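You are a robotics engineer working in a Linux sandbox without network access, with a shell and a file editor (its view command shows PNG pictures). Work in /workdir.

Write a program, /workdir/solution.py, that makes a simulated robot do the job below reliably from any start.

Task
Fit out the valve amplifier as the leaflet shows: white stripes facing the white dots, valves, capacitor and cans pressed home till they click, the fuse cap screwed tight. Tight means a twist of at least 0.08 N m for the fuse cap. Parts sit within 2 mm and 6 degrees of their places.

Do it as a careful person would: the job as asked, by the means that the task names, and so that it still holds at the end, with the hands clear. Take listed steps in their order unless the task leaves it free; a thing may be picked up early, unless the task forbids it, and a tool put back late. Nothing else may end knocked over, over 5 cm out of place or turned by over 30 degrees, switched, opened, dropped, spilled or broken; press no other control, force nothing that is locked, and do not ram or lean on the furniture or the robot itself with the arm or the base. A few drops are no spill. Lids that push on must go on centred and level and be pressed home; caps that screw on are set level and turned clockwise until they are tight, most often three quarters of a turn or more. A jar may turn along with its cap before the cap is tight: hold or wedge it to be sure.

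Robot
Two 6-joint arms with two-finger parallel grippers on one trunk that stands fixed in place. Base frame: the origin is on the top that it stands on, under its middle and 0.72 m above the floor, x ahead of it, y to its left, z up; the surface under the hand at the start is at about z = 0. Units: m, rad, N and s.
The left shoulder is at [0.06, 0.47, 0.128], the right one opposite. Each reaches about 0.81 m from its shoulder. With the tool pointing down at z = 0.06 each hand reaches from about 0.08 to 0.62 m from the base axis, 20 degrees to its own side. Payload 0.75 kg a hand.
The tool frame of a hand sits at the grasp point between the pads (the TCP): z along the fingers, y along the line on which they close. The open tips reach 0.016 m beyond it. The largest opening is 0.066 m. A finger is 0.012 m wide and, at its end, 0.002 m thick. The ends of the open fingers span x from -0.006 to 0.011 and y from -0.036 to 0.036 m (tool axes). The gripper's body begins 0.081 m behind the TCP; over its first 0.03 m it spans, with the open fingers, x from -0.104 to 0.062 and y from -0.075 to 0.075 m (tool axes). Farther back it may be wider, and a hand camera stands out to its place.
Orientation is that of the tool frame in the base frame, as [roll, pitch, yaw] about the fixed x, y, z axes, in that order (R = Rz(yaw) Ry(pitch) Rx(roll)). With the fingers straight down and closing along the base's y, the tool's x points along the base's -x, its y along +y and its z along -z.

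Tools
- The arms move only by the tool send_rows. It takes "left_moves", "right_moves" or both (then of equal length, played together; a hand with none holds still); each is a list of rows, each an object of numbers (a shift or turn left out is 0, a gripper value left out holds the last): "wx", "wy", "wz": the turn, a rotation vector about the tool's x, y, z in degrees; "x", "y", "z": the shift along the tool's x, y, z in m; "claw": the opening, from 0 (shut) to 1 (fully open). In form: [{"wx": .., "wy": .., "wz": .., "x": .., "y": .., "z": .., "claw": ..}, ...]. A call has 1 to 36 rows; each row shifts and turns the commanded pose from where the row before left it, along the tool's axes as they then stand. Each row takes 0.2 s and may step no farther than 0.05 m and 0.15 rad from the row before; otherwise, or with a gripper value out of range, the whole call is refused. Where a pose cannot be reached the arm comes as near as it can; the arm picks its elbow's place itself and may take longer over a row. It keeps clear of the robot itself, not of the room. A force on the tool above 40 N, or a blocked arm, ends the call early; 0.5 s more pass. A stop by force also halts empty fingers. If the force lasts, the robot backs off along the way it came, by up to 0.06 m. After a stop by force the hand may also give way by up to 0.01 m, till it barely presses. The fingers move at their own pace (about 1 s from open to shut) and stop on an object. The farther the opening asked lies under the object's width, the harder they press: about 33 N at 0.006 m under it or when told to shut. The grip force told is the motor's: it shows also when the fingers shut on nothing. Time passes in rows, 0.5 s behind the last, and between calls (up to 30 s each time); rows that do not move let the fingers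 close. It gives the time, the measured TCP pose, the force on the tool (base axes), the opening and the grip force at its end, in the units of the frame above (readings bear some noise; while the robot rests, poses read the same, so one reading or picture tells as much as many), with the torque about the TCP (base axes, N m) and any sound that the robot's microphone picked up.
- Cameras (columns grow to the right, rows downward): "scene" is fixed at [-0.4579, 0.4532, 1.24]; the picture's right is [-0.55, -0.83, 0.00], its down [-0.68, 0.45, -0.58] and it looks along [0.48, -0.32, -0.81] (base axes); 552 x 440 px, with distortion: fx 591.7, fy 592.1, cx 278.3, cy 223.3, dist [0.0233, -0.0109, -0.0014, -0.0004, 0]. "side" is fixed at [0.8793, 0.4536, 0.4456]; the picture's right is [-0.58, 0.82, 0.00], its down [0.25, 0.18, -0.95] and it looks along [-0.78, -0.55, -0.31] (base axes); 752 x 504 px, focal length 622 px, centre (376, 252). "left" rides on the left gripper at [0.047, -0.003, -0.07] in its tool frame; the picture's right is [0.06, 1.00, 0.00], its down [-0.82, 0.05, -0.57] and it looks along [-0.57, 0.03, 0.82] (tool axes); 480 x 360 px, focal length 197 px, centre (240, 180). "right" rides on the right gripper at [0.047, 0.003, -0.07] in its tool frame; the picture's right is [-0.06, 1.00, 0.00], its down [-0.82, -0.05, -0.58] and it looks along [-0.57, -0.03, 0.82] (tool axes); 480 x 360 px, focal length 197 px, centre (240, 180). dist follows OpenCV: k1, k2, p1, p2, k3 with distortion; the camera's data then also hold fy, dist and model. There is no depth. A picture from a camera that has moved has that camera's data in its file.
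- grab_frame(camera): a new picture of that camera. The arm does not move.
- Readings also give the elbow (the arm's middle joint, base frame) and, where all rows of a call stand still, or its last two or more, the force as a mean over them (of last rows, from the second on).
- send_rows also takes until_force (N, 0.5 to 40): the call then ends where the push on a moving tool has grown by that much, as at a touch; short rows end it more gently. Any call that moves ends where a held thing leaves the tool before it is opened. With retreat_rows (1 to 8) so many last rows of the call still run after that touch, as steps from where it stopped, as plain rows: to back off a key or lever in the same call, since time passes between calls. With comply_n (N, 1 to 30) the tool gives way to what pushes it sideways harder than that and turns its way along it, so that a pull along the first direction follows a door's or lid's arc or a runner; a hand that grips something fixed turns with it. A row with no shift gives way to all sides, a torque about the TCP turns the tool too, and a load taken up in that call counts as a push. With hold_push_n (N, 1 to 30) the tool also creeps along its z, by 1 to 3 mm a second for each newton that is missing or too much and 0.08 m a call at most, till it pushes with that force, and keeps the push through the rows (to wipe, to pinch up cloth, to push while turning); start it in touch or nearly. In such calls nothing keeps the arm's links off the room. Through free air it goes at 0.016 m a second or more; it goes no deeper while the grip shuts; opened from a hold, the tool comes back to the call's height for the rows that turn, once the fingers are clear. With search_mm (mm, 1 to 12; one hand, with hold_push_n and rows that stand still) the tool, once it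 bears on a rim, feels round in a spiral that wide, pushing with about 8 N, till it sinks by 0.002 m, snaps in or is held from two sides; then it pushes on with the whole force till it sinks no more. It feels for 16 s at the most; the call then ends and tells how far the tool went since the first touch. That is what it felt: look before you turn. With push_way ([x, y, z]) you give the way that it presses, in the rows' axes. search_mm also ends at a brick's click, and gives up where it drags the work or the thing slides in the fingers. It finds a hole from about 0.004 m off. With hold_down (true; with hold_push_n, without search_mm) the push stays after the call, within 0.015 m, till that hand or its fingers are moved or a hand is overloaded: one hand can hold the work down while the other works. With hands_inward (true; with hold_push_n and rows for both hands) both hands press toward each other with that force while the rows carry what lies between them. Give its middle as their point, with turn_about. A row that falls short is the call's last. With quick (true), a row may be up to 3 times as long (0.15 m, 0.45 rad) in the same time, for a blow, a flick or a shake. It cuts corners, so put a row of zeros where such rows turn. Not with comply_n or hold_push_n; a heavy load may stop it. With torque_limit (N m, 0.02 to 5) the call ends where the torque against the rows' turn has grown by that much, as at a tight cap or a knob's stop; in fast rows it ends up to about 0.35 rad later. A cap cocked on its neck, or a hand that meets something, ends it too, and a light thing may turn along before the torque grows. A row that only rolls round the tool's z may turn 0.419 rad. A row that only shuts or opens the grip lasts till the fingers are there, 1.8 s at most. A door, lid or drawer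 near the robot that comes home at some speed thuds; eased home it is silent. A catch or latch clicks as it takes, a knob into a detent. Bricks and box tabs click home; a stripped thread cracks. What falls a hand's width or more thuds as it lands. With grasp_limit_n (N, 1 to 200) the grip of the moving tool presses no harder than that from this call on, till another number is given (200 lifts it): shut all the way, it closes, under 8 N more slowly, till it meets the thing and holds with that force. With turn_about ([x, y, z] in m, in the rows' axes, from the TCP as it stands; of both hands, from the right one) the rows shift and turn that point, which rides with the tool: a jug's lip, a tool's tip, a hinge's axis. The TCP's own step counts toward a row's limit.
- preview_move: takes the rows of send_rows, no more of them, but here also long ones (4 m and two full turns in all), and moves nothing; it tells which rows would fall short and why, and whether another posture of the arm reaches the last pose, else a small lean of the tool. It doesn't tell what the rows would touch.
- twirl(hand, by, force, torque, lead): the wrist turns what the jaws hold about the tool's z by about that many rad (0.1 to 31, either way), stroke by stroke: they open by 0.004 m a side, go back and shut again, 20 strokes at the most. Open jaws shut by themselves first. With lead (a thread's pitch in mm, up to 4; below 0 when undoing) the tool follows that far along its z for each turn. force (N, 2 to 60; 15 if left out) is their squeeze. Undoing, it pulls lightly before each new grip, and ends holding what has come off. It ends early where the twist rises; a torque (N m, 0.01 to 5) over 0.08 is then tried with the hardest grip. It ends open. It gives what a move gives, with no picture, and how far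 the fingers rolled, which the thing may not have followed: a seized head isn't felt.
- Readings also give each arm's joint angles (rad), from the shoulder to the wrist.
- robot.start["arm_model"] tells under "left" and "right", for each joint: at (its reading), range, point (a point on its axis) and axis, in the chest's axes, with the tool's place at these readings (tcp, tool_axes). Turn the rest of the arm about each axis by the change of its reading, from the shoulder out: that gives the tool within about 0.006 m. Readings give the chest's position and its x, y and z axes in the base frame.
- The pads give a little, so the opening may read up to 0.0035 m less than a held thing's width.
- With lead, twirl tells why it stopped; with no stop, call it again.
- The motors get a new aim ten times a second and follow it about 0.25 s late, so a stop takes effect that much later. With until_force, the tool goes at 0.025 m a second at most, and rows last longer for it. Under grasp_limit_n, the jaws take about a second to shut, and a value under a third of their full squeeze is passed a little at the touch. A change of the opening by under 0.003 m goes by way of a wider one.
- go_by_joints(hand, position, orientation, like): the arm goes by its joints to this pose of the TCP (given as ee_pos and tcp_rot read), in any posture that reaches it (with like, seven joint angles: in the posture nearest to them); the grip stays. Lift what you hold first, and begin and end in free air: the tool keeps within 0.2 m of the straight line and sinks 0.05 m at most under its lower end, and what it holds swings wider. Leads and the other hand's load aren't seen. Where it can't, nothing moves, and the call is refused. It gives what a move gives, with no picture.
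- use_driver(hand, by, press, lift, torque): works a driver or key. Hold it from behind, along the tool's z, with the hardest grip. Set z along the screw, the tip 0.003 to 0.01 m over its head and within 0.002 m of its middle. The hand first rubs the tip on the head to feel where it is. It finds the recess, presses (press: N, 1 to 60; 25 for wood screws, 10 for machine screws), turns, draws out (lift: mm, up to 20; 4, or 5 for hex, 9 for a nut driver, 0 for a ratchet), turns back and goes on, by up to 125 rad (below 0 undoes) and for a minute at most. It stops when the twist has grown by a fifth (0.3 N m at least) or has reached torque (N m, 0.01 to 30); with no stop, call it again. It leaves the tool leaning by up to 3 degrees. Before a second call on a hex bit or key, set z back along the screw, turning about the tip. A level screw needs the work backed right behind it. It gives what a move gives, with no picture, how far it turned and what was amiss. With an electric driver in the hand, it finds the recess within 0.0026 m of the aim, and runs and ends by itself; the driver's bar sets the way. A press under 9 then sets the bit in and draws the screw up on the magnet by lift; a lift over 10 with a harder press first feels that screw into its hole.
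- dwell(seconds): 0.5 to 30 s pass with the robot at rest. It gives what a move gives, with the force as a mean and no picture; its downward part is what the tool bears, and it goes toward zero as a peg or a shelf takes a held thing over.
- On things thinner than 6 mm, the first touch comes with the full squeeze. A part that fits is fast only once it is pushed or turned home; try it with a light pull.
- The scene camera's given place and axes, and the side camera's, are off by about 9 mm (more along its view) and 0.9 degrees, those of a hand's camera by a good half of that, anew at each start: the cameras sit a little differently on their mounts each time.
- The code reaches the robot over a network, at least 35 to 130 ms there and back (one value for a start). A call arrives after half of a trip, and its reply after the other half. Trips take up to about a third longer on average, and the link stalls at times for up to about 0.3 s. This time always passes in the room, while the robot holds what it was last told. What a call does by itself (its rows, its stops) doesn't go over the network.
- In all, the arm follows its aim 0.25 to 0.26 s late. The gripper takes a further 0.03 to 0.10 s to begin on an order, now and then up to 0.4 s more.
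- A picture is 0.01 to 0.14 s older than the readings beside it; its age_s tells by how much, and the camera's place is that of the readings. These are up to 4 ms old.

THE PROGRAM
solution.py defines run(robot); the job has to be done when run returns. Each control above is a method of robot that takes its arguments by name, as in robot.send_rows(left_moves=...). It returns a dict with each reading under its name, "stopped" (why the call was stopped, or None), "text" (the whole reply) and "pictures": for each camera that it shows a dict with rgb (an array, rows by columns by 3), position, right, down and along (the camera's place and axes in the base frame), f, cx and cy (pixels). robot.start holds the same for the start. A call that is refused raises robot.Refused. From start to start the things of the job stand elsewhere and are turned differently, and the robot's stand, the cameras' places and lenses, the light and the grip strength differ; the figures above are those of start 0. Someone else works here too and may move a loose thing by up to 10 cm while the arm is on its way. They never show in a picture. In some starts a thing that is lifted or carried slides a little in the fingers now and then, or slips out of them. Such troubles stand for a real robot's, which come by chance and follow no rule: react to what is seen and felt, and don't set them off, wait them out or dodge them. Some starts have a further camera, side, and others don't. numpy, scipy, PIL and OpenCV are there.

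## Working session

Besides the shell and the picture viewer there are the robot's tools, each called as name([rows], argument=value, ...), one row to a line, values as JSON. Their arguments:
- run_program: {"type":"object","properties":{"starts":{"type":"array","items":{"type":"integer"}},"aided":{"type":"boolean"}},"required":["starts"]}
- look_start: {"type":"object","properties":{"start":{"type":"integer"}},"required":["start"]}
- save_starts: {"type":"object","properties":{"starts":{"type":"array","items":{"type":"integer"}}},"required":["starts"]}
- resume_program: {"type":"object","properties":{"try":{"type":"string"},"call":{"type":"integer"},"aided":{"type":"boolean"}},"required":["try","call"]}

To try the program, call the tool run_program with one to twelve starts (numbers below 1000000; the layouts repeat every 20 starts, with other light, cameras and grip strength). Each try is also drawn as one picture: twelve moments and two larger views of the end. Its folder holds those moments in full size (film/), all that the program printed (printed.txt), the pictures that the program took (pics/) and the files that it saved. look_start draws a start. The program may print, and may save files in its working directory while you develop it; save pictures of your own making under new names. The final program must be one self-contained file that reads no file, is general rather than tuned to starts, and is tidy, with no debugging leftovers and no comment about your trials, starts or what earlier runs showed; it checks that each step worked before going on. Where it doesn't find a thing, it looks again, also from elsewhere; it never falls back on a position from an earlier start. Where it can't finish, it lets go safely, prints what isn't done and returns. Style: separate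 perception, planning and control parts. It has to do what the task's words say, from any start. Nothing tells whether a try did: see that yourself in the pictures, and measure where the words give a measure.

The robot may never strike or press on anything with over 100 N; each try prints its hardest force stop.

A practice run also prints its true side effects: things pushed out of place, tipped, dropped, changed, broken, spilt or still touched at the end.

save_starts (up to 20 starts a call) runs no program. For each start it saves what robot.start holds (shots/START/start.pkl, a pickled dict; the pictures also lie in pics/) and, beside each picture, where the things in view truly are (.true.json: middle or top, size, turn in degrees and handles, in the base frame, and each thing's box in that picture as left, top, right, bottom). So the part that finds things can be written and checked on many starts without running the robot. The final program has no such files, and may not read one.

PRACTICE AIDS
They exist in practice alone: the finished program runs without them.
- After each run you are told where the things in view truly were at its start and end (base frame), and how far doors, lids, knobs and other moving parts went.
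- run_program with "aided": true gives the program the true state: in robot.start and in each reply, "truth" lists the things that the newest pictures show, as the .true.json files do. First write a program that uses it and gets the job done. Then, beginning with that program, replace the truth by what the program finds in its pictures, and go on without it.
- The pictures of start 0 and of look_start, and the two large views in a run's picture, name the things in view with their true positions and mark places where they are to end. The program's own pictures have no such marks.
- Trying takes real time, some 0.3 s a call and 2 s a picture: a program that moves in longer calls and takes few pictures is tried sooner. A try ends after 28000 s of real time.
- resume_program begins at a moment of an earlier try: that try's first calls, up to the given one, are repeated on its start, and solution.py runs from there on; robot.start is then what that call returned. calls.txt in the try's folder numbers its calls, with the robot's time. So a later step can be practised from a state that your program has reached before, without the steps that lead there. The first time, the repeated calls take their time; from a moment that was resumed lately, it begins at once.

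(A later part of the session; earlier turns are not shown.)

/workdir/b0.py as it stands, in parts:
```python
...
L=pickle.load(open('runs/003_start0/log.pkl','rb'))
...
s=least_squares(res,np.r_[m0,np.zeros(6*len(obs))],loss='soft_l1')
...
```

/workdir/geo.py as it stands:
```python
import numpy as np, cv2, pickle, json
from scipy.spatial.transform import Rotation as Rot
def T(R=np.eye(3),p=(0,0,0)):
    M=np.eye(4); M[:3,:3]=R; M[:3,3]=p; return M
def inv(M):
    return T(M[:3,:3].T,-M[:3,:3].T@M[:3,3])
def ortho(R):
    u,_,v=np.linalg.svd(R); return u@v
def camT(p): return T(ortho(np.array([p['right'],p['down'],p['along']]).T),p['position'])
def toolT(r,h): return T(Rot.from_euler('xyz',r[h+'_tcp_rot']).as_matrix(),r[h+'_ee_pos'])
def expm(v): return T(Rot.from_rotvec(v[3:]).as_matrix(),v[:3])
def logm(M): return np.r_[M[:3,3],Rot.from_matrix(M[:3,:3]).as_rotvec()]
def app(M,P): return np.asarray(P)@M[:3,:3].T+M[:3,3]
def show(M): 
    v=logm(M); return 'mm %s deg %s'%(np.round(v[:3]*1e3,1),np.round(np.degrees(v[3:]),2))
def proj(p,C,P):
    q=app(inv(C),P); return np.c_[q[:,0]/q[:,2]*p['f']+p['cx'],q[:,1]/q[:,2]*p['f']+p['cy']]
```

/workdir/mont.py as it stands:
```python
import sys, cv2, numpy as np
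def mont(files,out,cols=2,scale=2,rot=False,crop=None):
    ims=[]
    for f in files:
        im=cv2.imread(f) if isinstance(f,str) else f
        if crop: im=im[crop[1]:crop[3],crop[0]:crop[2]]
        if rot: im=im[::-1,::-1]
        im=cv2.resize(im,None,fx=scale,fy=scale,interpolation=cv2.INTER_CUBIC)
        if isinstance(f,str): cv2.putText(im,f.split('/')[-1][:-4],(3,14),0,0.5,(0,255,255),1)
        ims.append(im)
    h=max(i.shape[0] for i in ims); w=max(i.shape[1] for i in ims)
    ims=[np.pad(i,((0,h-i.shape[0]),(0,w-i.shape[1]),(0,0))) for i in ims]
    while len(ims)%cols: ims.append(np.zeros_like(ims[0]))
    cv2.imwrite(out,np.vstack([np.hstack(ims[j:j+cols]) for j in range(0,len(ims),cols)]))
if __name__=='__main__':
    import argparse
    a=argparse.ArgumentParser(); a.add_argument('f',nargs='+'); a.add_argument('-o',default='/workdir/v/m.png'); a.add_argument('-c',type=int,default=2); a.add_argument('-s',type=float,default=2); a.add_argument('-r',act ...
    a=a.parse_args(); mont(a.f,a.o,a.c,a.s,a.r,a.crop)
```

```bash
cd /workdir; cat > edg.py <<'E'
"""dev tool: edge models with shape parameters"""
from geo import *
from scipy.ndimage import map_coordinates
def project(p,C,P):
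    q=app(inv(C),P); z=np.maximum(q[:,2],1e-4); x=q[:,0]/z; y=q[:,1]/z
    if 'dist' in p:
        k1,k2,p1,p2,k3=p['dist']; r2=np.minimum(x*x+y*y,1.5); g=1+k1*r2+k2*r2**2+k3*r2**3
        x,y=x*g+2*p1*x*y+p2*(r2+2*x*x),y*g+p1*(r2+2*y*y)+2*p2*x*y
    return np.c_[x*p['f']+p['cx']-0.5,y*p.get('fy',p['f'])+p['cy']-0.5]
class M:
    def __init__(s,eye): s.P=[];s.T=[];s.tag=[];s.tubes=[];s.boxes=[];s.eye=eye
    def circle(s,x,y,z,r,n=32,tag=''):
        a=(np.arange(n)+.5)*2*np.pi/n
        s.P.append(np.c_[x+r*np.cos(a),y+r*np.sin(a),np.full(n,z)]); s.T.append(np.c_[-np.sin(a),np.cos(a),0*a]); s.tag+=[tag]*n
    def line(s,a,b,n=30,tag=''):
        a=np.array(a,float);b=np.array(b,float); t=(np.arange(n)[:,None]+.5)/n
        s.P.append(a+t*(b-a)); s.T.append(np.tile((b-a)/np.linalg.norm(b-a),(n,1))); s.tag+=[tag]*n
    def wall(s,x,y,z0,z1,r,n=6,tag=''):
        d=s.eye[:2]-[x,y]; D=np.linalg.norm(d); a0=np.arctan2(d[1],d[0]); da=np.arccos(min(r/D,1))
        for a in (a0-da,a0+da):
            s.line([x+r*np.cos(a),y+r*np.sin(a),z0],[x+r*np.cos(a),y+r*np.sin(a),z1],n,tag)
    def tube(s,x,y,z0,z1,ro,ri=0,n=32,tag='',foot=True):
        s.circle(x,y,z1,ro,n,tag+'to')
        if foot: s.circle(x,y,z0,ro,n,tag+'bo')
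        if ri>0:
            s.circle(x,y,z1,ri,n,tag+'ti')
            if foot: s.circle(x,y,z0,ri,n,tag+'bi')
        s.tubes.append((x,y,z0,z1,ro,ri))
    def done(s):
        s.P=np.vstack(s.P);s.T=np.vstack(s.T);s.tag=np.array(s.tag);return s
    def visible(s):
        P=s.P; d=s.eye-P; v=np.ones(len(P),bool); dz=np.where(abs(d[:,2])<1e-6,1e-6,d[:,2])
        for x,y,z0,z1,ro,ri in s.tubes:
            ta=(z0-P[:,2])/dz; tb=(z1-P[:,2])/dz
            t0=np.clip(np.minimum(ta,tb),0,1); t1=np.clip(np.maximum(ta,tb),0,1)
            A=P[:,:2]+t0[:,None]*d[:,:2]-[x,y]; B=P[:,:2]+t1[:,None]*d[:,:2]-[x,y]; e=B-A
            k=np.clip(-(A*e).sum(1)/((e*e).sum(1)+1e-12),0,1); dmin=np.linalg.norm(A+k[:,None]*e,axis=1); dmax=np.maximum(np.linalg.norm(A,axis=1),np.linalg.norm(B,axis=1))
            v&=~((t1-t0>1e-4)&(dmin<ro-1e-4)&(dmax>ri+1e-4))
        for lo,hi in s.boxes:
            dd=np.where(abs(d)<1e-9,1e-9,d); ta=(np.array(lo)+2e-4-P)/dd; tb=(np.array(hi)-2e-4-P)/dd
            t0=np.maximum(np.minimum(ta,tb).max(1),0); t1=np.minimum(np.maximum(ta,tb).min(1),1); v&=~(t1>t0)
        return v
def normals(p,C,m):
    u=project(p,C,m.P); t=project(p,C,m.P+1e-4*m.T)-u; t/=np.linalg.norm(t,axis=1)[:,None]+1e-12
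    return u,np.c_[t[:,1],-t[:,0]]
def find(p,u,n,R,mask=None):
    if '_f' not in p: p['_f']=cv2.GaussianBlur(p['rgb'].astype(np.float32),(0,0),0.7)
    f=p['_f']; s=np.arange(-R-1,R+1.01,0.5); t=np.c_[-n[:,1],n[:,0]]
    prof=0
    for k in (-1,0,1):
        X=(u[:,None,:]+s[None,:,None]*n[:,None,:]+k*t[:,None,:]).astype(np.float32)
        prof=prof+cv2.remap(f,X[...,0],X[...,1],cv2.INTER_LINEAR,borderMode=cv2.BORDER_REPLICATE)/3
    g=np.linalg.norm(prof[:,2:]-prof[:,:-2],axis=2); br=prof[:,1:-1].mean(2); s=s[1:-1]
    pk=(g[:,1:-1]>=g[:,:-2])&(g[:,1:-1]>g[:,2:])
    st=g[:,1:-1]/(br[:,1:-1]+15)
    sc=np.where(pk,np.minimum(st,0.25)*np.exp(-0.5*(s[1:-1]/(0.7*R))**2),0); j=sc.argmax(1); i=np.arange(len(u))
    a,b,c=g[i,j],g[i,j+1],g[i,j+2]; off=s[j+1]+0.25*(a-c)/np.minimum(a-2*b+c,-1e-6)
    ok=(sc[i,j]>0)&(st[i,j]>0.06)
    H,W=f.shape[:2]; ok&=(u[:,0]>3)&(u[:,0]<W-4)&(u[:,1]>3)&(u[:,1]<H-4)
    if mask is not None: ok&=~mask[np.clip(u[:,1].astype(int),0,H-1),np.clip(u[:,0].astype(int),0,W-1)]
    return off,ok,np.minimum(st[i,j]/0.2,1)
def overlay(p,C,m,scale=3,mask=None,rot=True,g=0.7):
    im=((p['rgb'][...,::-1]/255.)**g*255).astype(np.uint8); im=cv2.resize(im,None,fx=scale,fy=scale,interpolation=cv2.INTER_CUBIC)
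    u=project(p,C,m.P)[m.visible()&(app(inv(C),m.P)[:,2]>0.005)]
    for q in u:
        if abs(q).max()<5000: cv2.circle(im,tuple(np.round((q+.5)*scale-.5).astype(int).tolist()),1,(0,255,0),-1)
    return im[::-1,::-1].copy() if rot else im
def bundle(model,m0,names,views,iters=(6,4,3,2,2,1.5,1.5),fixed=(),prior=1e-2,verbose=True):
    """views: list of dict(p,C,mask). model(dict,eye)->M"""
    m=np.array(m0,float); free=[i for i,n in enumerate(names) if n not in fixed]; nf=len(free)
    for R in iters:
        N=nf+6*len(views); A=np.zeros((N,N)); b=np.zeros(N); rr=[]
        for k,v in enumerate(views):
            p,C=v['p'],v['C']; md=model(dict(zip(names,m)),C[:3,3]); u,n=normals(p,C,md)
            off,ok,w=find(p,u,n,R,v.get('mask')); ok&=md.visible()&(app(inv(C),md.P)[:,2]>0.005)
            J=np.zeros((len(u),nf+6))
            for a,i in enumerate(free):
                mm=m.copy(); mm[i]+=1e-5; J[:,a]=((project(p,C,model(dict(zip(names,mm)),C[:3,3]).P)-u)*n).sum(1)/1e-5
            for a in range(6):
                e=np.zeros(6); e[a]=1e-5; J[:,nf+a]=((project(p,C@expm(e),md.P)-u)*n).sum(1)/1e-5
            w=w*ok/(1+(off/(0.3*R))**2); off=np.where(ok,off,0); idx=np.r_[np.arange(nf),nf+6*k+np.arange(6)]
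            A[np.ix_(idx,idx)]+=J.T@(J*w[:,None]); b[idx]+=J.T@(w*off); rr+=list(off[ok]); v['fit']=(ok.sum(),np.median(abs(off[ok])) if ok.any() else 9); v['res']=(md.tag,off,ok)
        A+=np.diag(np.r_[np.full(nf,1/prior**2),np.tile([1e4]*3+[400]*3,len(views))])
        x=np.linalg.solve(A,b); m[free]+=x[:nf]
        for k,v in enumerate(views): v['C']=v['C']@expm(x[nf+6*k:nf+6*k+6])
    if verbose:
        sd=np.zeros(len(m)); sd[free]=np.sqrt(np.diag(np.linalg.inv(A)))[:nf]*0.5
        print(' '.join('%s=%.2f(%.2f)'%(n,a*1e3,s*1e3) for n,a,s in zip(names,m,sd)),'median res',np.median(np.abs(rr)))
    return m
E
cat > b1.py <<'E'
from edg import *
import mont
exec(open('b0.py').read().split("print(np.round")[0]); s0=s
sh=dict(H=.05,bx=-.0566,bp=.058,by=.039,bh=.011,bro=.0175,bri=.0105,dy=.0146,dr=.004,wx=.001,wp=.0567,wy=-.0415,wh=.009,wro=.013,wri=.0065,cx=-.066,cy=-.042,ch=.014,cro=.0205,cri=.0185,fx=-.1276,fy=-.0412,fh=.019,fro=.0075,fri=.004,fh0=.010,fr0=.012,e=0.0)
def chassis(s,eye):
    m=M(eye); H=s['H']
    for i in range(3):
        m.tube(s['bx']+i*s['bp'],s['by'],H,H+s['bh'],s['bro'],s['bri'],tag='b'); m.circle(s['bx']+i*s['bp'],s['dy'],H,s['dr'],16,'d')
        m.tube(s['wx']+i*s['wp'],s['wy'],H,H+s['wh'],s['wro'],s['wri'],tag='w')
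    m.tube(s['cx'],s['cy'],H,H+s['ch'],s['cro'],s['cri'],48,tag='c')
    m.tube(s['fx'],s['fy'],H,H+s['fh0'],s['fr0'],tag='f'); m.tube(s['fx'],s['fy'],H+s['fh0'],H+s['fh'],s['fro'],s['fri'],20,tag='n',foot=False)
    c=np.array([[-.16,-.08],[.16,-.08],[.16,.08],[-.16,.08]])*1.0; c-=np.sign(c)*s['e']
    for i in range(4):
        m.line([*c[i],H],[*c[(i+1)%4],H],50,'e')
    m.boxes+=[((-.155,0,H),(-.09,.075,.116)),((.09,0,H),(.155,.075,.11)),((-.16,-.08,0),(.16,.08,H-.002))]
    return m.done()
if __name__=='__main__':
    dark=np.median([L[i][2]['pictures']['left']['rgb'].max(2) for i in range(1,17)],axis=0)<45; dark[:140]=False
    mask=cv2.dilate(dark.astype(np.uint8),np.ones((7,7)))>0
    views=[dict(p=L[i][2]['pictures']['left'],C=inv(Ch)@camT(L[i][2]['pictures']['left'])@expm(s0.x[16+6*k:22+6*k]),mask=mask) for k,i in enumerate(obs)]
    names=list(sh); m=bundle(chassis,list(sh.values()),names,views,iters=(5,4,4,3,3,3,2,2,2,2,1.5,1.5),fixed=('H','e'),prior=2e-3)
    mont.mont([overlay(v['p'],v['C'],chassis(dict(zip(names,m)),v['C'][:3,3]),3)[400:] for v in views[:2]+views[3:]],'v/a.png',2,0.7)
    for v in views: print(v['fit'],show(inv(inv(Ch)@camT(v['p']))@v['C']))
    pickle.dump((dict(zip(names,m)),[v['C'] for v in views]),open('b1.pkl','wb'))
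E
python3 b1.py
```

```text
H=50.00(0.00) bx=-56.10(0.13) bp=56.77(0.05) by=40.96(0.10) bh=12.04(0.06) bro=17.98(0.03) bri=11.53(0.03) dy=16.84(0.09) dr=4.15(0.04) wx=0.58(0.16) wp=56.82(0.06) wy=-38.08(0.06) wh=10.30(0.07) wro=12.62(0.02) wri=7.53(0.02) cx=-64.32(0.13) cy=-38.15(0.06) ch=12.59(0.11) cro=21.52(0.04) cri=19.27(0.04) fx=-127.39(0.11) fy=-38.19(0.09) fh=14.14(0.19) fro=8.04(0.07) fri=4.95(0.08) fh0=10.75(0.17) fr0=12.08(0.05) e=0.00(0.00) median res 0.27013884484767914
(np.int64(813), np.float64(0.2574406713247299)) mm [ 0.4 17.7  3.3] deg [2.83 1.41 0.79]
(np.int64(661), np.float64(0.23621609807014465)) mm [ 3.8  7.8 -0.1] deg [1.27 1.07 0.36]
(np.int64(730), np.float64(0.21363229304552078)) mm [4.  4.7 1.9] deg [0.83 1.28 0.64]
(np.int64(396), np.float64(0.3083440884947777)) mm [4.8 4.5 3.8] deg [0.71 1.18 0.8 ]
(np.int64(540), np.float64(0.34112557023763657)) mm [2.9 4.6 4.1] deg [0.58 1.34 0.68]
```

View /workdir/v/a.png

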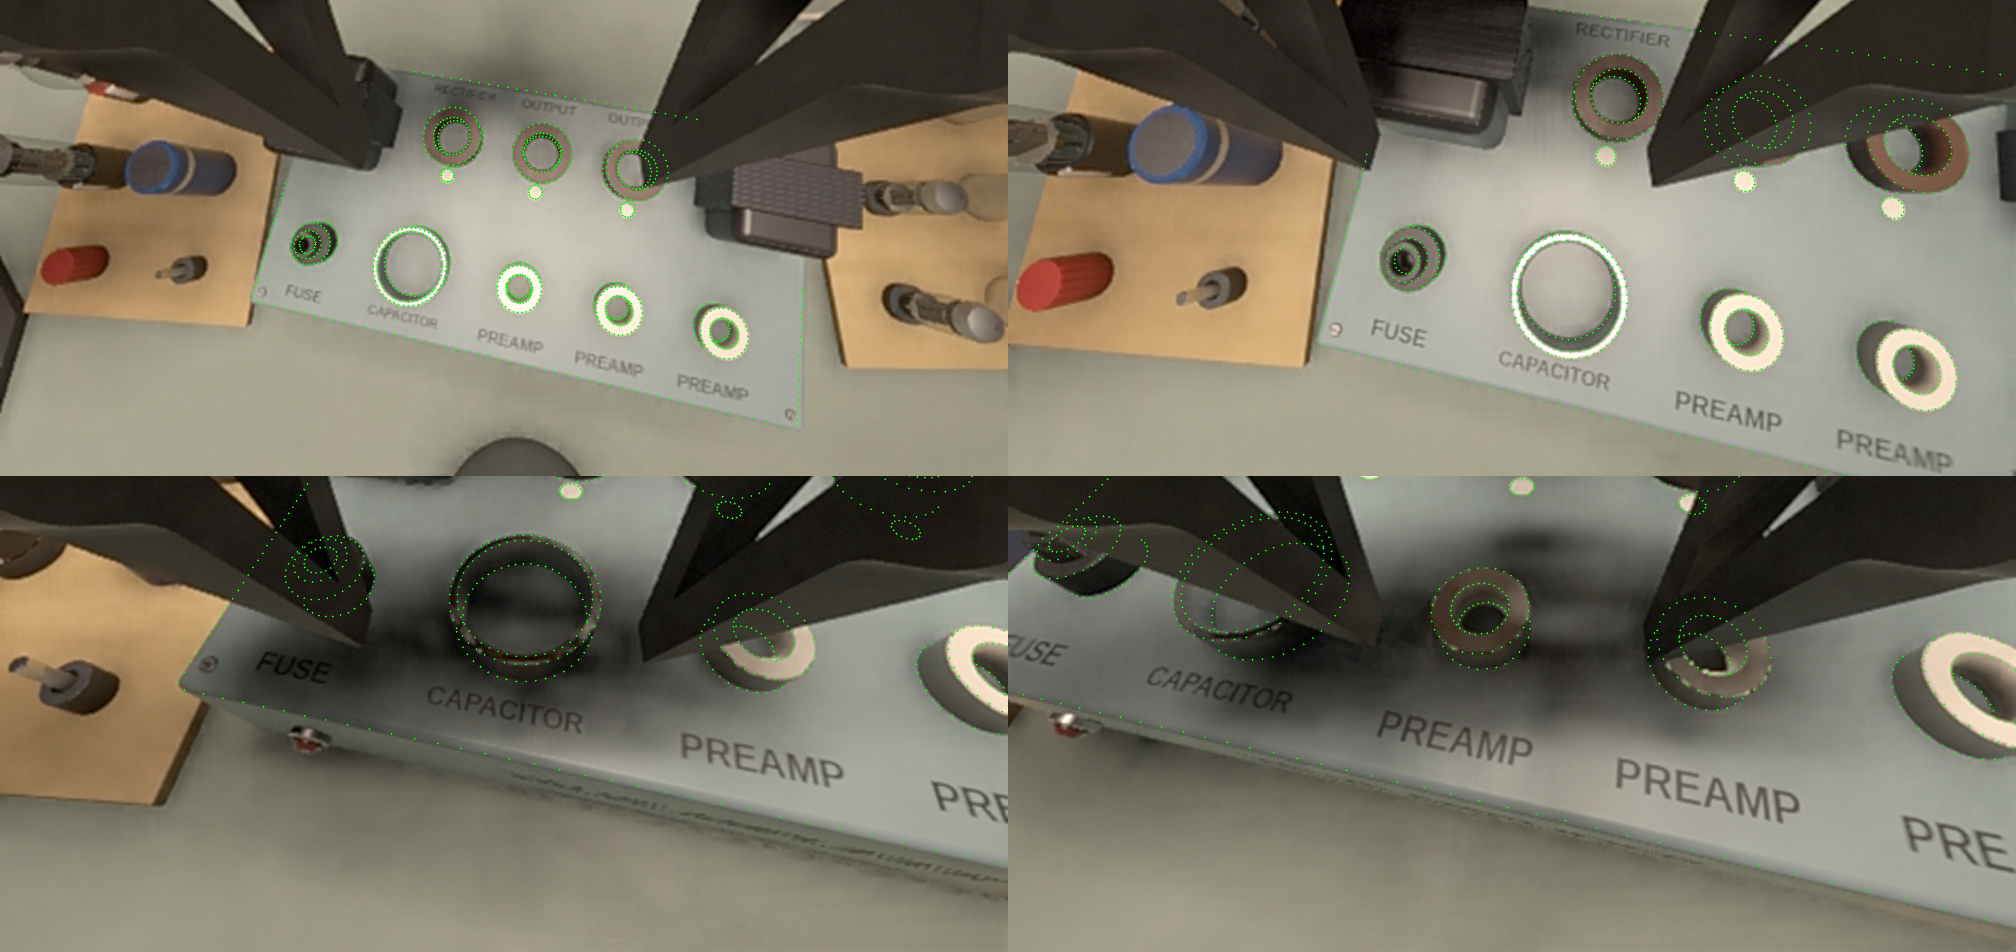

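```bash
cd /workdir; python3 - <<'E'
import cv2,numpy as np,mont
def z(f,x0,y0,x1,y1,s,g=0.6,rot=True):
    im=cv2.imread(f)
    if rot: im=im[::-1,::-1]
    im=im[y0:y1,x0:x1]
    im=((im/255.)**g*255).astype(np.uint8)
    return cv2.resize(im,None,fx=s,fy=s,interpolation=cv2.INTER_CUBIC)
P='runs/003_start0/pics/'
mont.mont([z('shots/0/pics/000_side.png',455,320,665,500,4,rot=False),z('shots/0/pics/000_side.png',160,230,400,400,4,rot=False),z(P+'042_left.png',180,0,420,250,3),z(P+'069_right.png',120,60,400,310,3)],'v/a.png',2,1)
E
```

```text
(no output)
```

View /workdir/v/a.png

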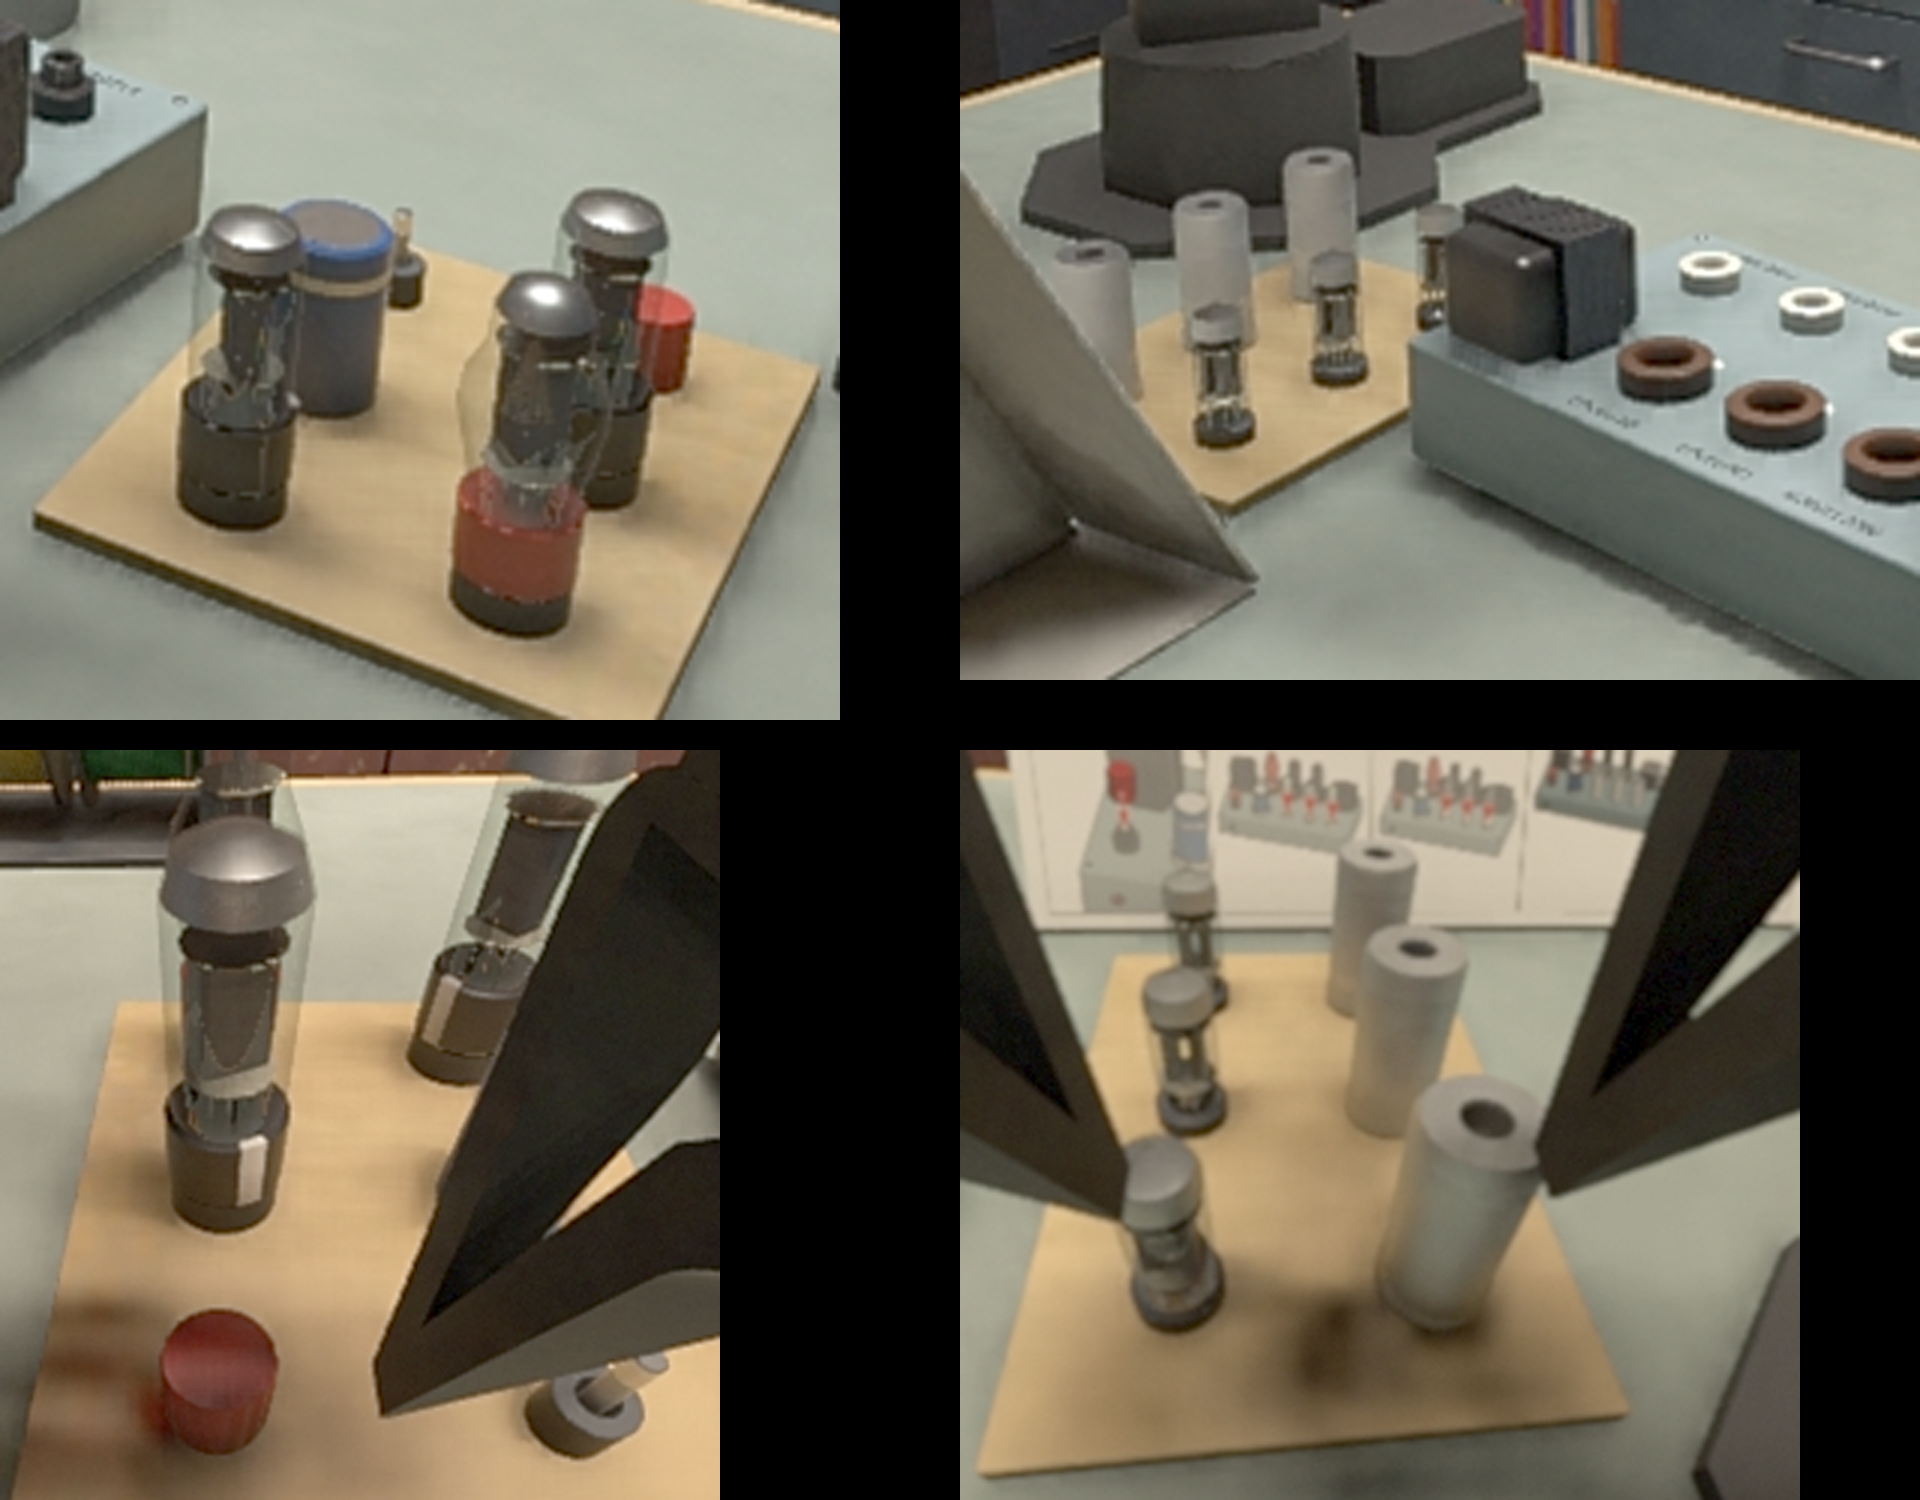

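```bash
cd /workdir; cat > solution.py <<'E'
import numpy as np, time, pickle
from scipy.spatial.transform import Rotation as Rot
LOG=[]
def pose(yaw=0,pitch=0):
    return list((Rot.from_euler('z',yaw,degrees=True)*Rot.from_euler('y',-pitch,degrees=True)*Rot.from_euler('xyz',[np.pi,0,np.pi])).as_euler('xyz'))
def run(robot):
    h='left'
    def rep(tag,r):
        print(tag,r['clock'],np.round(np.array(r[h+'_ee_pos'])*1e3,1),np.round(np.degrees((Rot.from_euler('xyz',r[h+'_tcp_rot'])*Rot.from_euler('xyz',pose()).inv()).as_rotvec()),2),r[h+'_wrist_force'],r['stopped'],flush=True)
    def rows(rs,tag,**k):
        r=robot.send_rows(**{h+'_moves':rs},**k); rep(tag,r); return r
    rep('go',robot.go_by_joints(hand=h,position=[0.22,0.05,0.2],orientation=pose()))
    for i in range(3): rows([{}],'still')
    rep('dwell',robot.dwell(seconds=2))
    for ax in 'xyz':
        for d in (1,1,1,1,1,-1,-1,-1,-1,-1,10,-10,3,-3):
            rows([{ax:d*1e-3}],f'{ax}{d}')
    for ax in ('wx','wy','wz'):
        for d in (1,1,-1,-1,5,-5):
            rows([{ax:d}],f'{ax}{d}')
    rows([{'z':-0.01}]*5,'up50'); rows([{'z':0.01}]*5,'down50');rows([{'z':-0.01}]*5+[{}]*3,'up50 rest'); rows([{'z':0.01}]*5+[{}]*3,'down50 rest')
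    for h,y in (('left',0.2),('right',-0.12)):
        robot.go_by_joints(hand=h,position=[0.40,y,0.16],orientation=pose(0,-25))
        for c in (1,0.75,0.5,0.25,0):
            r=robot.send_rows(**{h+'_moves':[{'claw':c}]}); g=robot.grab_frame(camera=h); LOG.append((h,r,g)); print(c,r[h+'_gripper_width'],r[h+'_grip_force'],r['clock'])
    pickle.dump(LOG,open('log.pkl','wb'))
E
```

```text
(no output)
```

run_program(starts=[1])

```text
start 1: the program ran to its end; ended at 79 s after 91 calls; force stops 0; side effects: none; picture: runs/004_start1/film.png
truly, at the start (base frame, m): amplifier chassis middle [0.193, 0.006, 0.058], turned -81.0 degrees; ceramic fuse middle [0.186, 0.253, 0.025], turned -93.0 degrees; rectifier valve middle [0.325, 0.326, 0.059], turned -53.0 degrees; output valve middle [0.321, 0.246, 0.056], turned -148.0 degrees; output valve middle [0.258, 0.33, 0.056], turned -68.0 degrees; smoothing capacitor middle [0.254, 0.25, 0.038], turned -93.0 degrees; fuse cap middle [0.19, 0.333, 0.022], turned -93.0 degrees; preamp valve middle [0.196, -0.24, 0.037], turned -93.0 degrees; preamp valve middle [0.262, -0.244, 0.037], turned -93.0 degrees; preamp valve middle [0.328, -0.247, 0.037], turned -93.0 degrees; screening can middle [0.192, -0.308, 0.041], turned -93.0 degrees; screening can middle [0.258, -0.312, 0.041], turned -93.0 degrees; screening can middle [0.324, -0.315, 0.041], turned -93.0 degrees; large valve board middle [0.256, 0.29, 0.012], turned -93.0 degrees; small valve board middle [0.26, -0.278, 0.009], turned -93.0 degrees; amplifier leaflet middle [0.499, -0.418, 0.133], turned -85.0 degrees
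truly, at the end (base frame, m): amplifier chassis middle [0.193, 0.006, 0.058], turned -81.0 degrees; ceramic fuse middle [0.186, 0.253, 0.025], turned -93.0 degrees; rectifier valve middle [0.325, 0.326, 0.059], turned -53.0 degrees; output valve middle [0.321, 0.246, 0.056], turned -148.0 degrees; output valve middle [0.258, 0.33, 0.056], turned -68.0 degrees; smoothing capacitor middle [0.254, 0.25, 0.038], turned -93.0 degrees; fuse cap middle [0.19, 0.333, 0.022], turned -93.0 degrees; preamp valve middle [0.196, -0.24, 0.037], turned -93.0 degrees; preamp valve middle [0.262, -0.244, 0.037], turned -93.0 degrees; preamp valve middle [0.328, -0.247, 0.037], turned -93.0 degrees; screening can middle [0.192, -0.308, 0.041], turned -93.0 degrees; screening can middle [0.258, -0.312, 0.041], turned -93.0 degrees; screening can middle [0.324, -0.315, 0.041], turned -93.0 degrees; large valve board middle [0.256, 0.29, 0.012], turned -93.0 degrees; small valve board middle [0.26, -0.278, 0.009], turned -93.0 degrees; head cover middle [0.515, -0.04, -0.118], turned -90.0 degrees
e
z1 34.3 [221.1  50.4 191.3] [ 0.49  0.17 -0.21] [0.3, -1.0, 2.1] None
z-1 35.2 [221.1  50.4 191.2] [ 0.49  0.17 -0.21] [-1.1, 1.4, 1.3] None
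z-1 36.0 [220.8  50.6 191.1] [ 0.61  0.17 -0.21] [0.4, 1.5, -0.2] None
z-1 36.9 [220.7  50.7 191.1] [ 0.61  0.29 -0.21] [-0.8, 1.9, -1.4] None
z-1 37.7 [220.2  51.3 191.5] [ 0.78  0.29 -0.21] [-2.7, 6.4, -2.9] None
z-1 38.5 [219.8  51.6 191.9] [ 1.01  0.4  -0.21] [-0.7, 5.4, -3.2] None
z10 39.4 [220.3  50.4 186.4] [ 0.61  0.23 -0.21] [0.5, -1.7, 2.9] None
z-10 40.2 [219.8  51.4 190.5] [ 0.89  0.4  -0.21] [-2.2, 6.7, -2.5] None
z3 41.0 [219.7  51.5 191.3] [ 0.89  0.4  -0.21] [-1.0, -0.9, 0.9] None
z-3 41.8 [219.6  51.7 191.3] [ 1.01  0.4  -0.21] [-1.3, 5.5, -2.6] None
wx1 42.7 [219.4  50.3 191.4] [ 0.61  0.57 -0.21] [-1.3, 1.3, 0.9] None
wx1 43.5 [220.1  48.3 187.2] [-0.2   0.69 -0.2 ] [2.3, -8.3, 2.3] None
wx-1 44.3 [220.1  50.9 187.3] [ 0.49  0.69 -0.21] [-0.5, 1.3, -3.0] None
wx-1 45.2 [220.4  52.  193.2] [ 1.01  0.28 -0.21] [-2.2, 7.3, -3.1] None
wx5 46.0 [220.3  49.7 186.2] [-3.13  0.51  0.39] [2.7, -8.0, 2.0] None
wx-5 46.8 [220.8  52.7 193.1] [0.89 0.57 0.2 ] [-2.5, 6.7, -2.0] None
wy1 47.7 [220.4  52.  192.5] [1.12 1.21 0.19] [-2.1, 7.3, -3.4] None
wy1 48.5 [219.8  51.3 192.8] [0.72 2.12 0.25] [-2.2, 5.1, -2.6] None
wy-1 49.3 [221.7  51.9 193. ] [1.01 1.32 0.08] [-0.5, 1.8, -0.6] None
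wy-1 50.2 [220.1  50.1 192.8] [1.01 0.75 0.02] [0.3, -1.6, 1.9] None
wy5 51.0 [219.3  51.5 193.6] [ 0.89  5.04 -0.07] [-3.8, 7.5, -2.4] None
wy-5 51.9 [218.8  48.5 186.4] [ 1.58  1.09 -0.22] [4.1, -8.5, 1.7] None
wz1 52.7 [220.2  49.1 185.9] [ 1.81  0.79 -0.5 ] [1.1, -3.4, -1.4] None
wz1 53.5 [220.3  49.5 185.7] [ 1.7   0.67 -1.48] [4.1, -9.7, 2.4] None
wz-1 54.4 [220.   49.8 186. ] [ 1.82  0.61 -1.02] [0.5, -1.1, -3.0] None
wz-1 55.2 [219.9  49.6 186.1] [ 1.81  0.63 -0.22] [2.1, -5.2, 0.9] None
wz5 56.0 [220.   49.5 186.2] [ 1.72  0.62 -4.63] [2.1, -6.3, 0.9] None
wz-5 56.8 [219.9  49.5 186.9] [ 1.81  0.51 -0.21] [-0.4, 0.4, -2.2] None
up50 58.5 [219.2  51.1 241.7] [ 1.12  0.28 -0.21] [-2.5, 6.3, -4.0] None
down50 60.1 [220.4  48.3 191.8] [ 1.3   0.4  -0.21] [1.6, -6.0, 3.3] None
up50 rest 62.4 [220.   49.3 243.1] [ 0.89  0.17 -0.21] [-4.2, 8.5, -4.0] None
down50 rest 64.6 [219.5  49.1 185.4] [ 2.04  0.63 -0.22] [4.2, -8.9, 1.4] None
1 0.0661 0.0 67.0
0.75 0.0501 0.0 68.1
0.5 0.0335 0.0 69.4
0.25 0.0171 0.1 70.6
0 0.0003 17.0 71.8
1 0.0662 0.0 74.2
0.75 0.0498 0.1 75.4
0.5 0.033 0.1 76.5
0.25 0.0169 0.0 78.1
0 0.0001 17.1 79.3
```

```bash
cd /workdir; head -39 runs/004_start1/printed.txt | cut -c1-75; F=($(ls runs/004_start1/pics/*.png | grep -v 000_)); python3 - ${F[@]} <<'E'
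import sys,cv2,numpy as np,mont
f=sys.argv[1:]
mont.mont([((cv2.imread(x)[::-1,::-1]/255.)**0.5*255).astype(np.uint8) for x in (f[0],f[2],f[4],f[8])],'v/a.png',2,2)
E
```

```text
go 1.2 [218.   50.2 197.8] [ 0.38  0.11 -0.72] [0.5, -0.1, 2.1] None
still 2.0 [218.1  50.4 197.4] [ 0.38  0.11 -0.61] [-0.7, -0.8, 2.5] None
still 2.9 [218.1  50.2 197.1] [ 0.38  0.11 -0.61] [-0.1, -0.8, 2.7] None
still 3.7 [218.2  50.2 196.9] [ 0.38  0.23 -0.61] [-0.7, -0.1, 2.9] None
dwell 6.3 [218.4  50.5 196. ] [ 0.49  0.17 -0.49] [-1.4, 2.2, 0.5] None
x1 7.2 [218.5  50.5 195.7] [ 0.49  0.17 -0.44] [0.0, -1.7, 2.9] None
x1 8.0 [218.2  50.6 194.8] [ 0.61  0.17 -0.32] [0.8, -0.6, 2.5] None
x1 8.8 [218.1  50.6 194.6] [ 0.72  0.17 -0.21] [1.4, -3.0, 3.5] None
x1 9.8 [217.2  50.4 194.4] [ 0.72  0.17 -0.21] [0.3, -0.8, 0.7] None
x1 10.6 [216.7  50.5 194. ] [ 0.78  0.29 -0.09] [-0.1, 0.3, -0.1] None
x-1 11.4 [216.1  50.1 194. ] [ 0.78  0.29 -0.21] [1.4, -2.4, 1.6] None
x-1 12.2 [216.1  50.1 193.9] [ 0.78  0.29 -0.21] [0.5, 0.0, 0.6] None
x-1 13.2 [216.2  50.1 193.8] [ 0.78  0.29 -0.21] [-0.4, 2.1, -0.5] None
x-1 14.1 [216.3  50.1 193.8] [ 0.78  0.29 -0.09] [-0.6, 2.1, -0.5] None
x-1 14.9 [217.9  51.  193.8] [ 0.78  0.29 -0.09] [-1.6, 4.9, -0.9] None
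x10 15.9 [210.2  49.7 190.3] [ 1.24  0.4  -0.21] [2.6, -6.5, 2.8] None
x-10 16.8 [218.   51.7 191.1] [0.95 0.4  0.03] [-2.5, 6.0, -3.0] None
x3 17.6 [217.8  51.5 191.2] [ 0.95  0.4  -0.09] [-1.3, 1.6, -0.2] None
x-3 18.4 [217.8  51.4 191.4] [ 0.95  0.4  -0.09] [-1.6, 3.2, -2.1] None
y1 19.3 [217.9  51.4 191.5] [ 0.95  0.4  -0.09] [-1.8, 4.0, -2.0] None
y1 20.1 [218.6  51.9 191.3] [ 0.89  0.4  -0.09] [1.0, -2.3, 1.0] None
y1 20.9 [218.6  52.3 190.3] [ 1.12  0.4  -0.1 ] [3.1, -5.3, 2.1] None
y1 21.8 [218.7  52.4 190.3] [ 1.12  0.4  -0.1 ] [1.2, -2.6, 0.3] None
y1 22.6 [218.8  53.2 189.4] [ 1.29  0.51 -0.1 ] [2.3, -6.7, 2.5] None
y-1 23.5 [218.9  53.4 189.4] [ 1.29  0.51 -0.1 ] [0.7, -3.5, 1.1] None
y-1 24.3 [219.   53.4 189.5] [ 1.18  0.51 -0.1 ] [0.1, 0.4, -0.3] None
y-1 25.1 [219.1  53.4 189.6] [ 1.18  0.51 -0.1 ] [-0.8, 2.5, -2.3] None
y-1 25.9 [219.4  51.8 191.7] [ 0.89  0.29 -0.09] [-2.9, 6.1, -2.0] None
y-1 26.8 [219.5  51.7 191.8] [ 0.78  0.29 -0.09] [-2.9, 4.6, -3.3] None
y10 27.6 [220.1  57.3 186.6] [ 1.58  0.57 -0.1 ] [3.5, -10.1, 1.4] None
y-10 28.5 [220.7  51.5 193.3] [ 0.66  0.29 -0.21] [-2.4, 7.7, -2.8] None
y3 29.3 [220.7  51.3 193.1] [ 0.66  0.29 -0.21] [0.6, -1.8, 0.4] None
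y-3 30.2 [220.7  51.4 193.1] [ 0.84  0.28 -0.21] [-2.9, 7.1, -3.2] None
z1 31.0 [220.7  51.3 193.2] [ 0.84  0.28 -0.21] [-1.7, 3.9, -0.5] None
z1 31.8 [220.7  51.  193. ] [ 0.72  0.29 -0.21] [-0.5, 0.3, 2.3] None
z1 32.7 [220.9  50.7 192.2] [ 0.61  0.17 -0.21] [1.1, -2.0, 1.9] None
z1 33.5 [221.   50.6 191.5] [ 0.49  0.17 -0.21] [0.9, -1.4, 2.5] None
z1 34.3 [221.1  50.4 191.3] [ 0.49  0.17 -0.21] [0.3, -1.0, 2.1] None
z-1 35.2 [221.1  50.4 191.2] [ 0.49  0.17 -0.21] [-1.1, 1.4, 1.3] None
```

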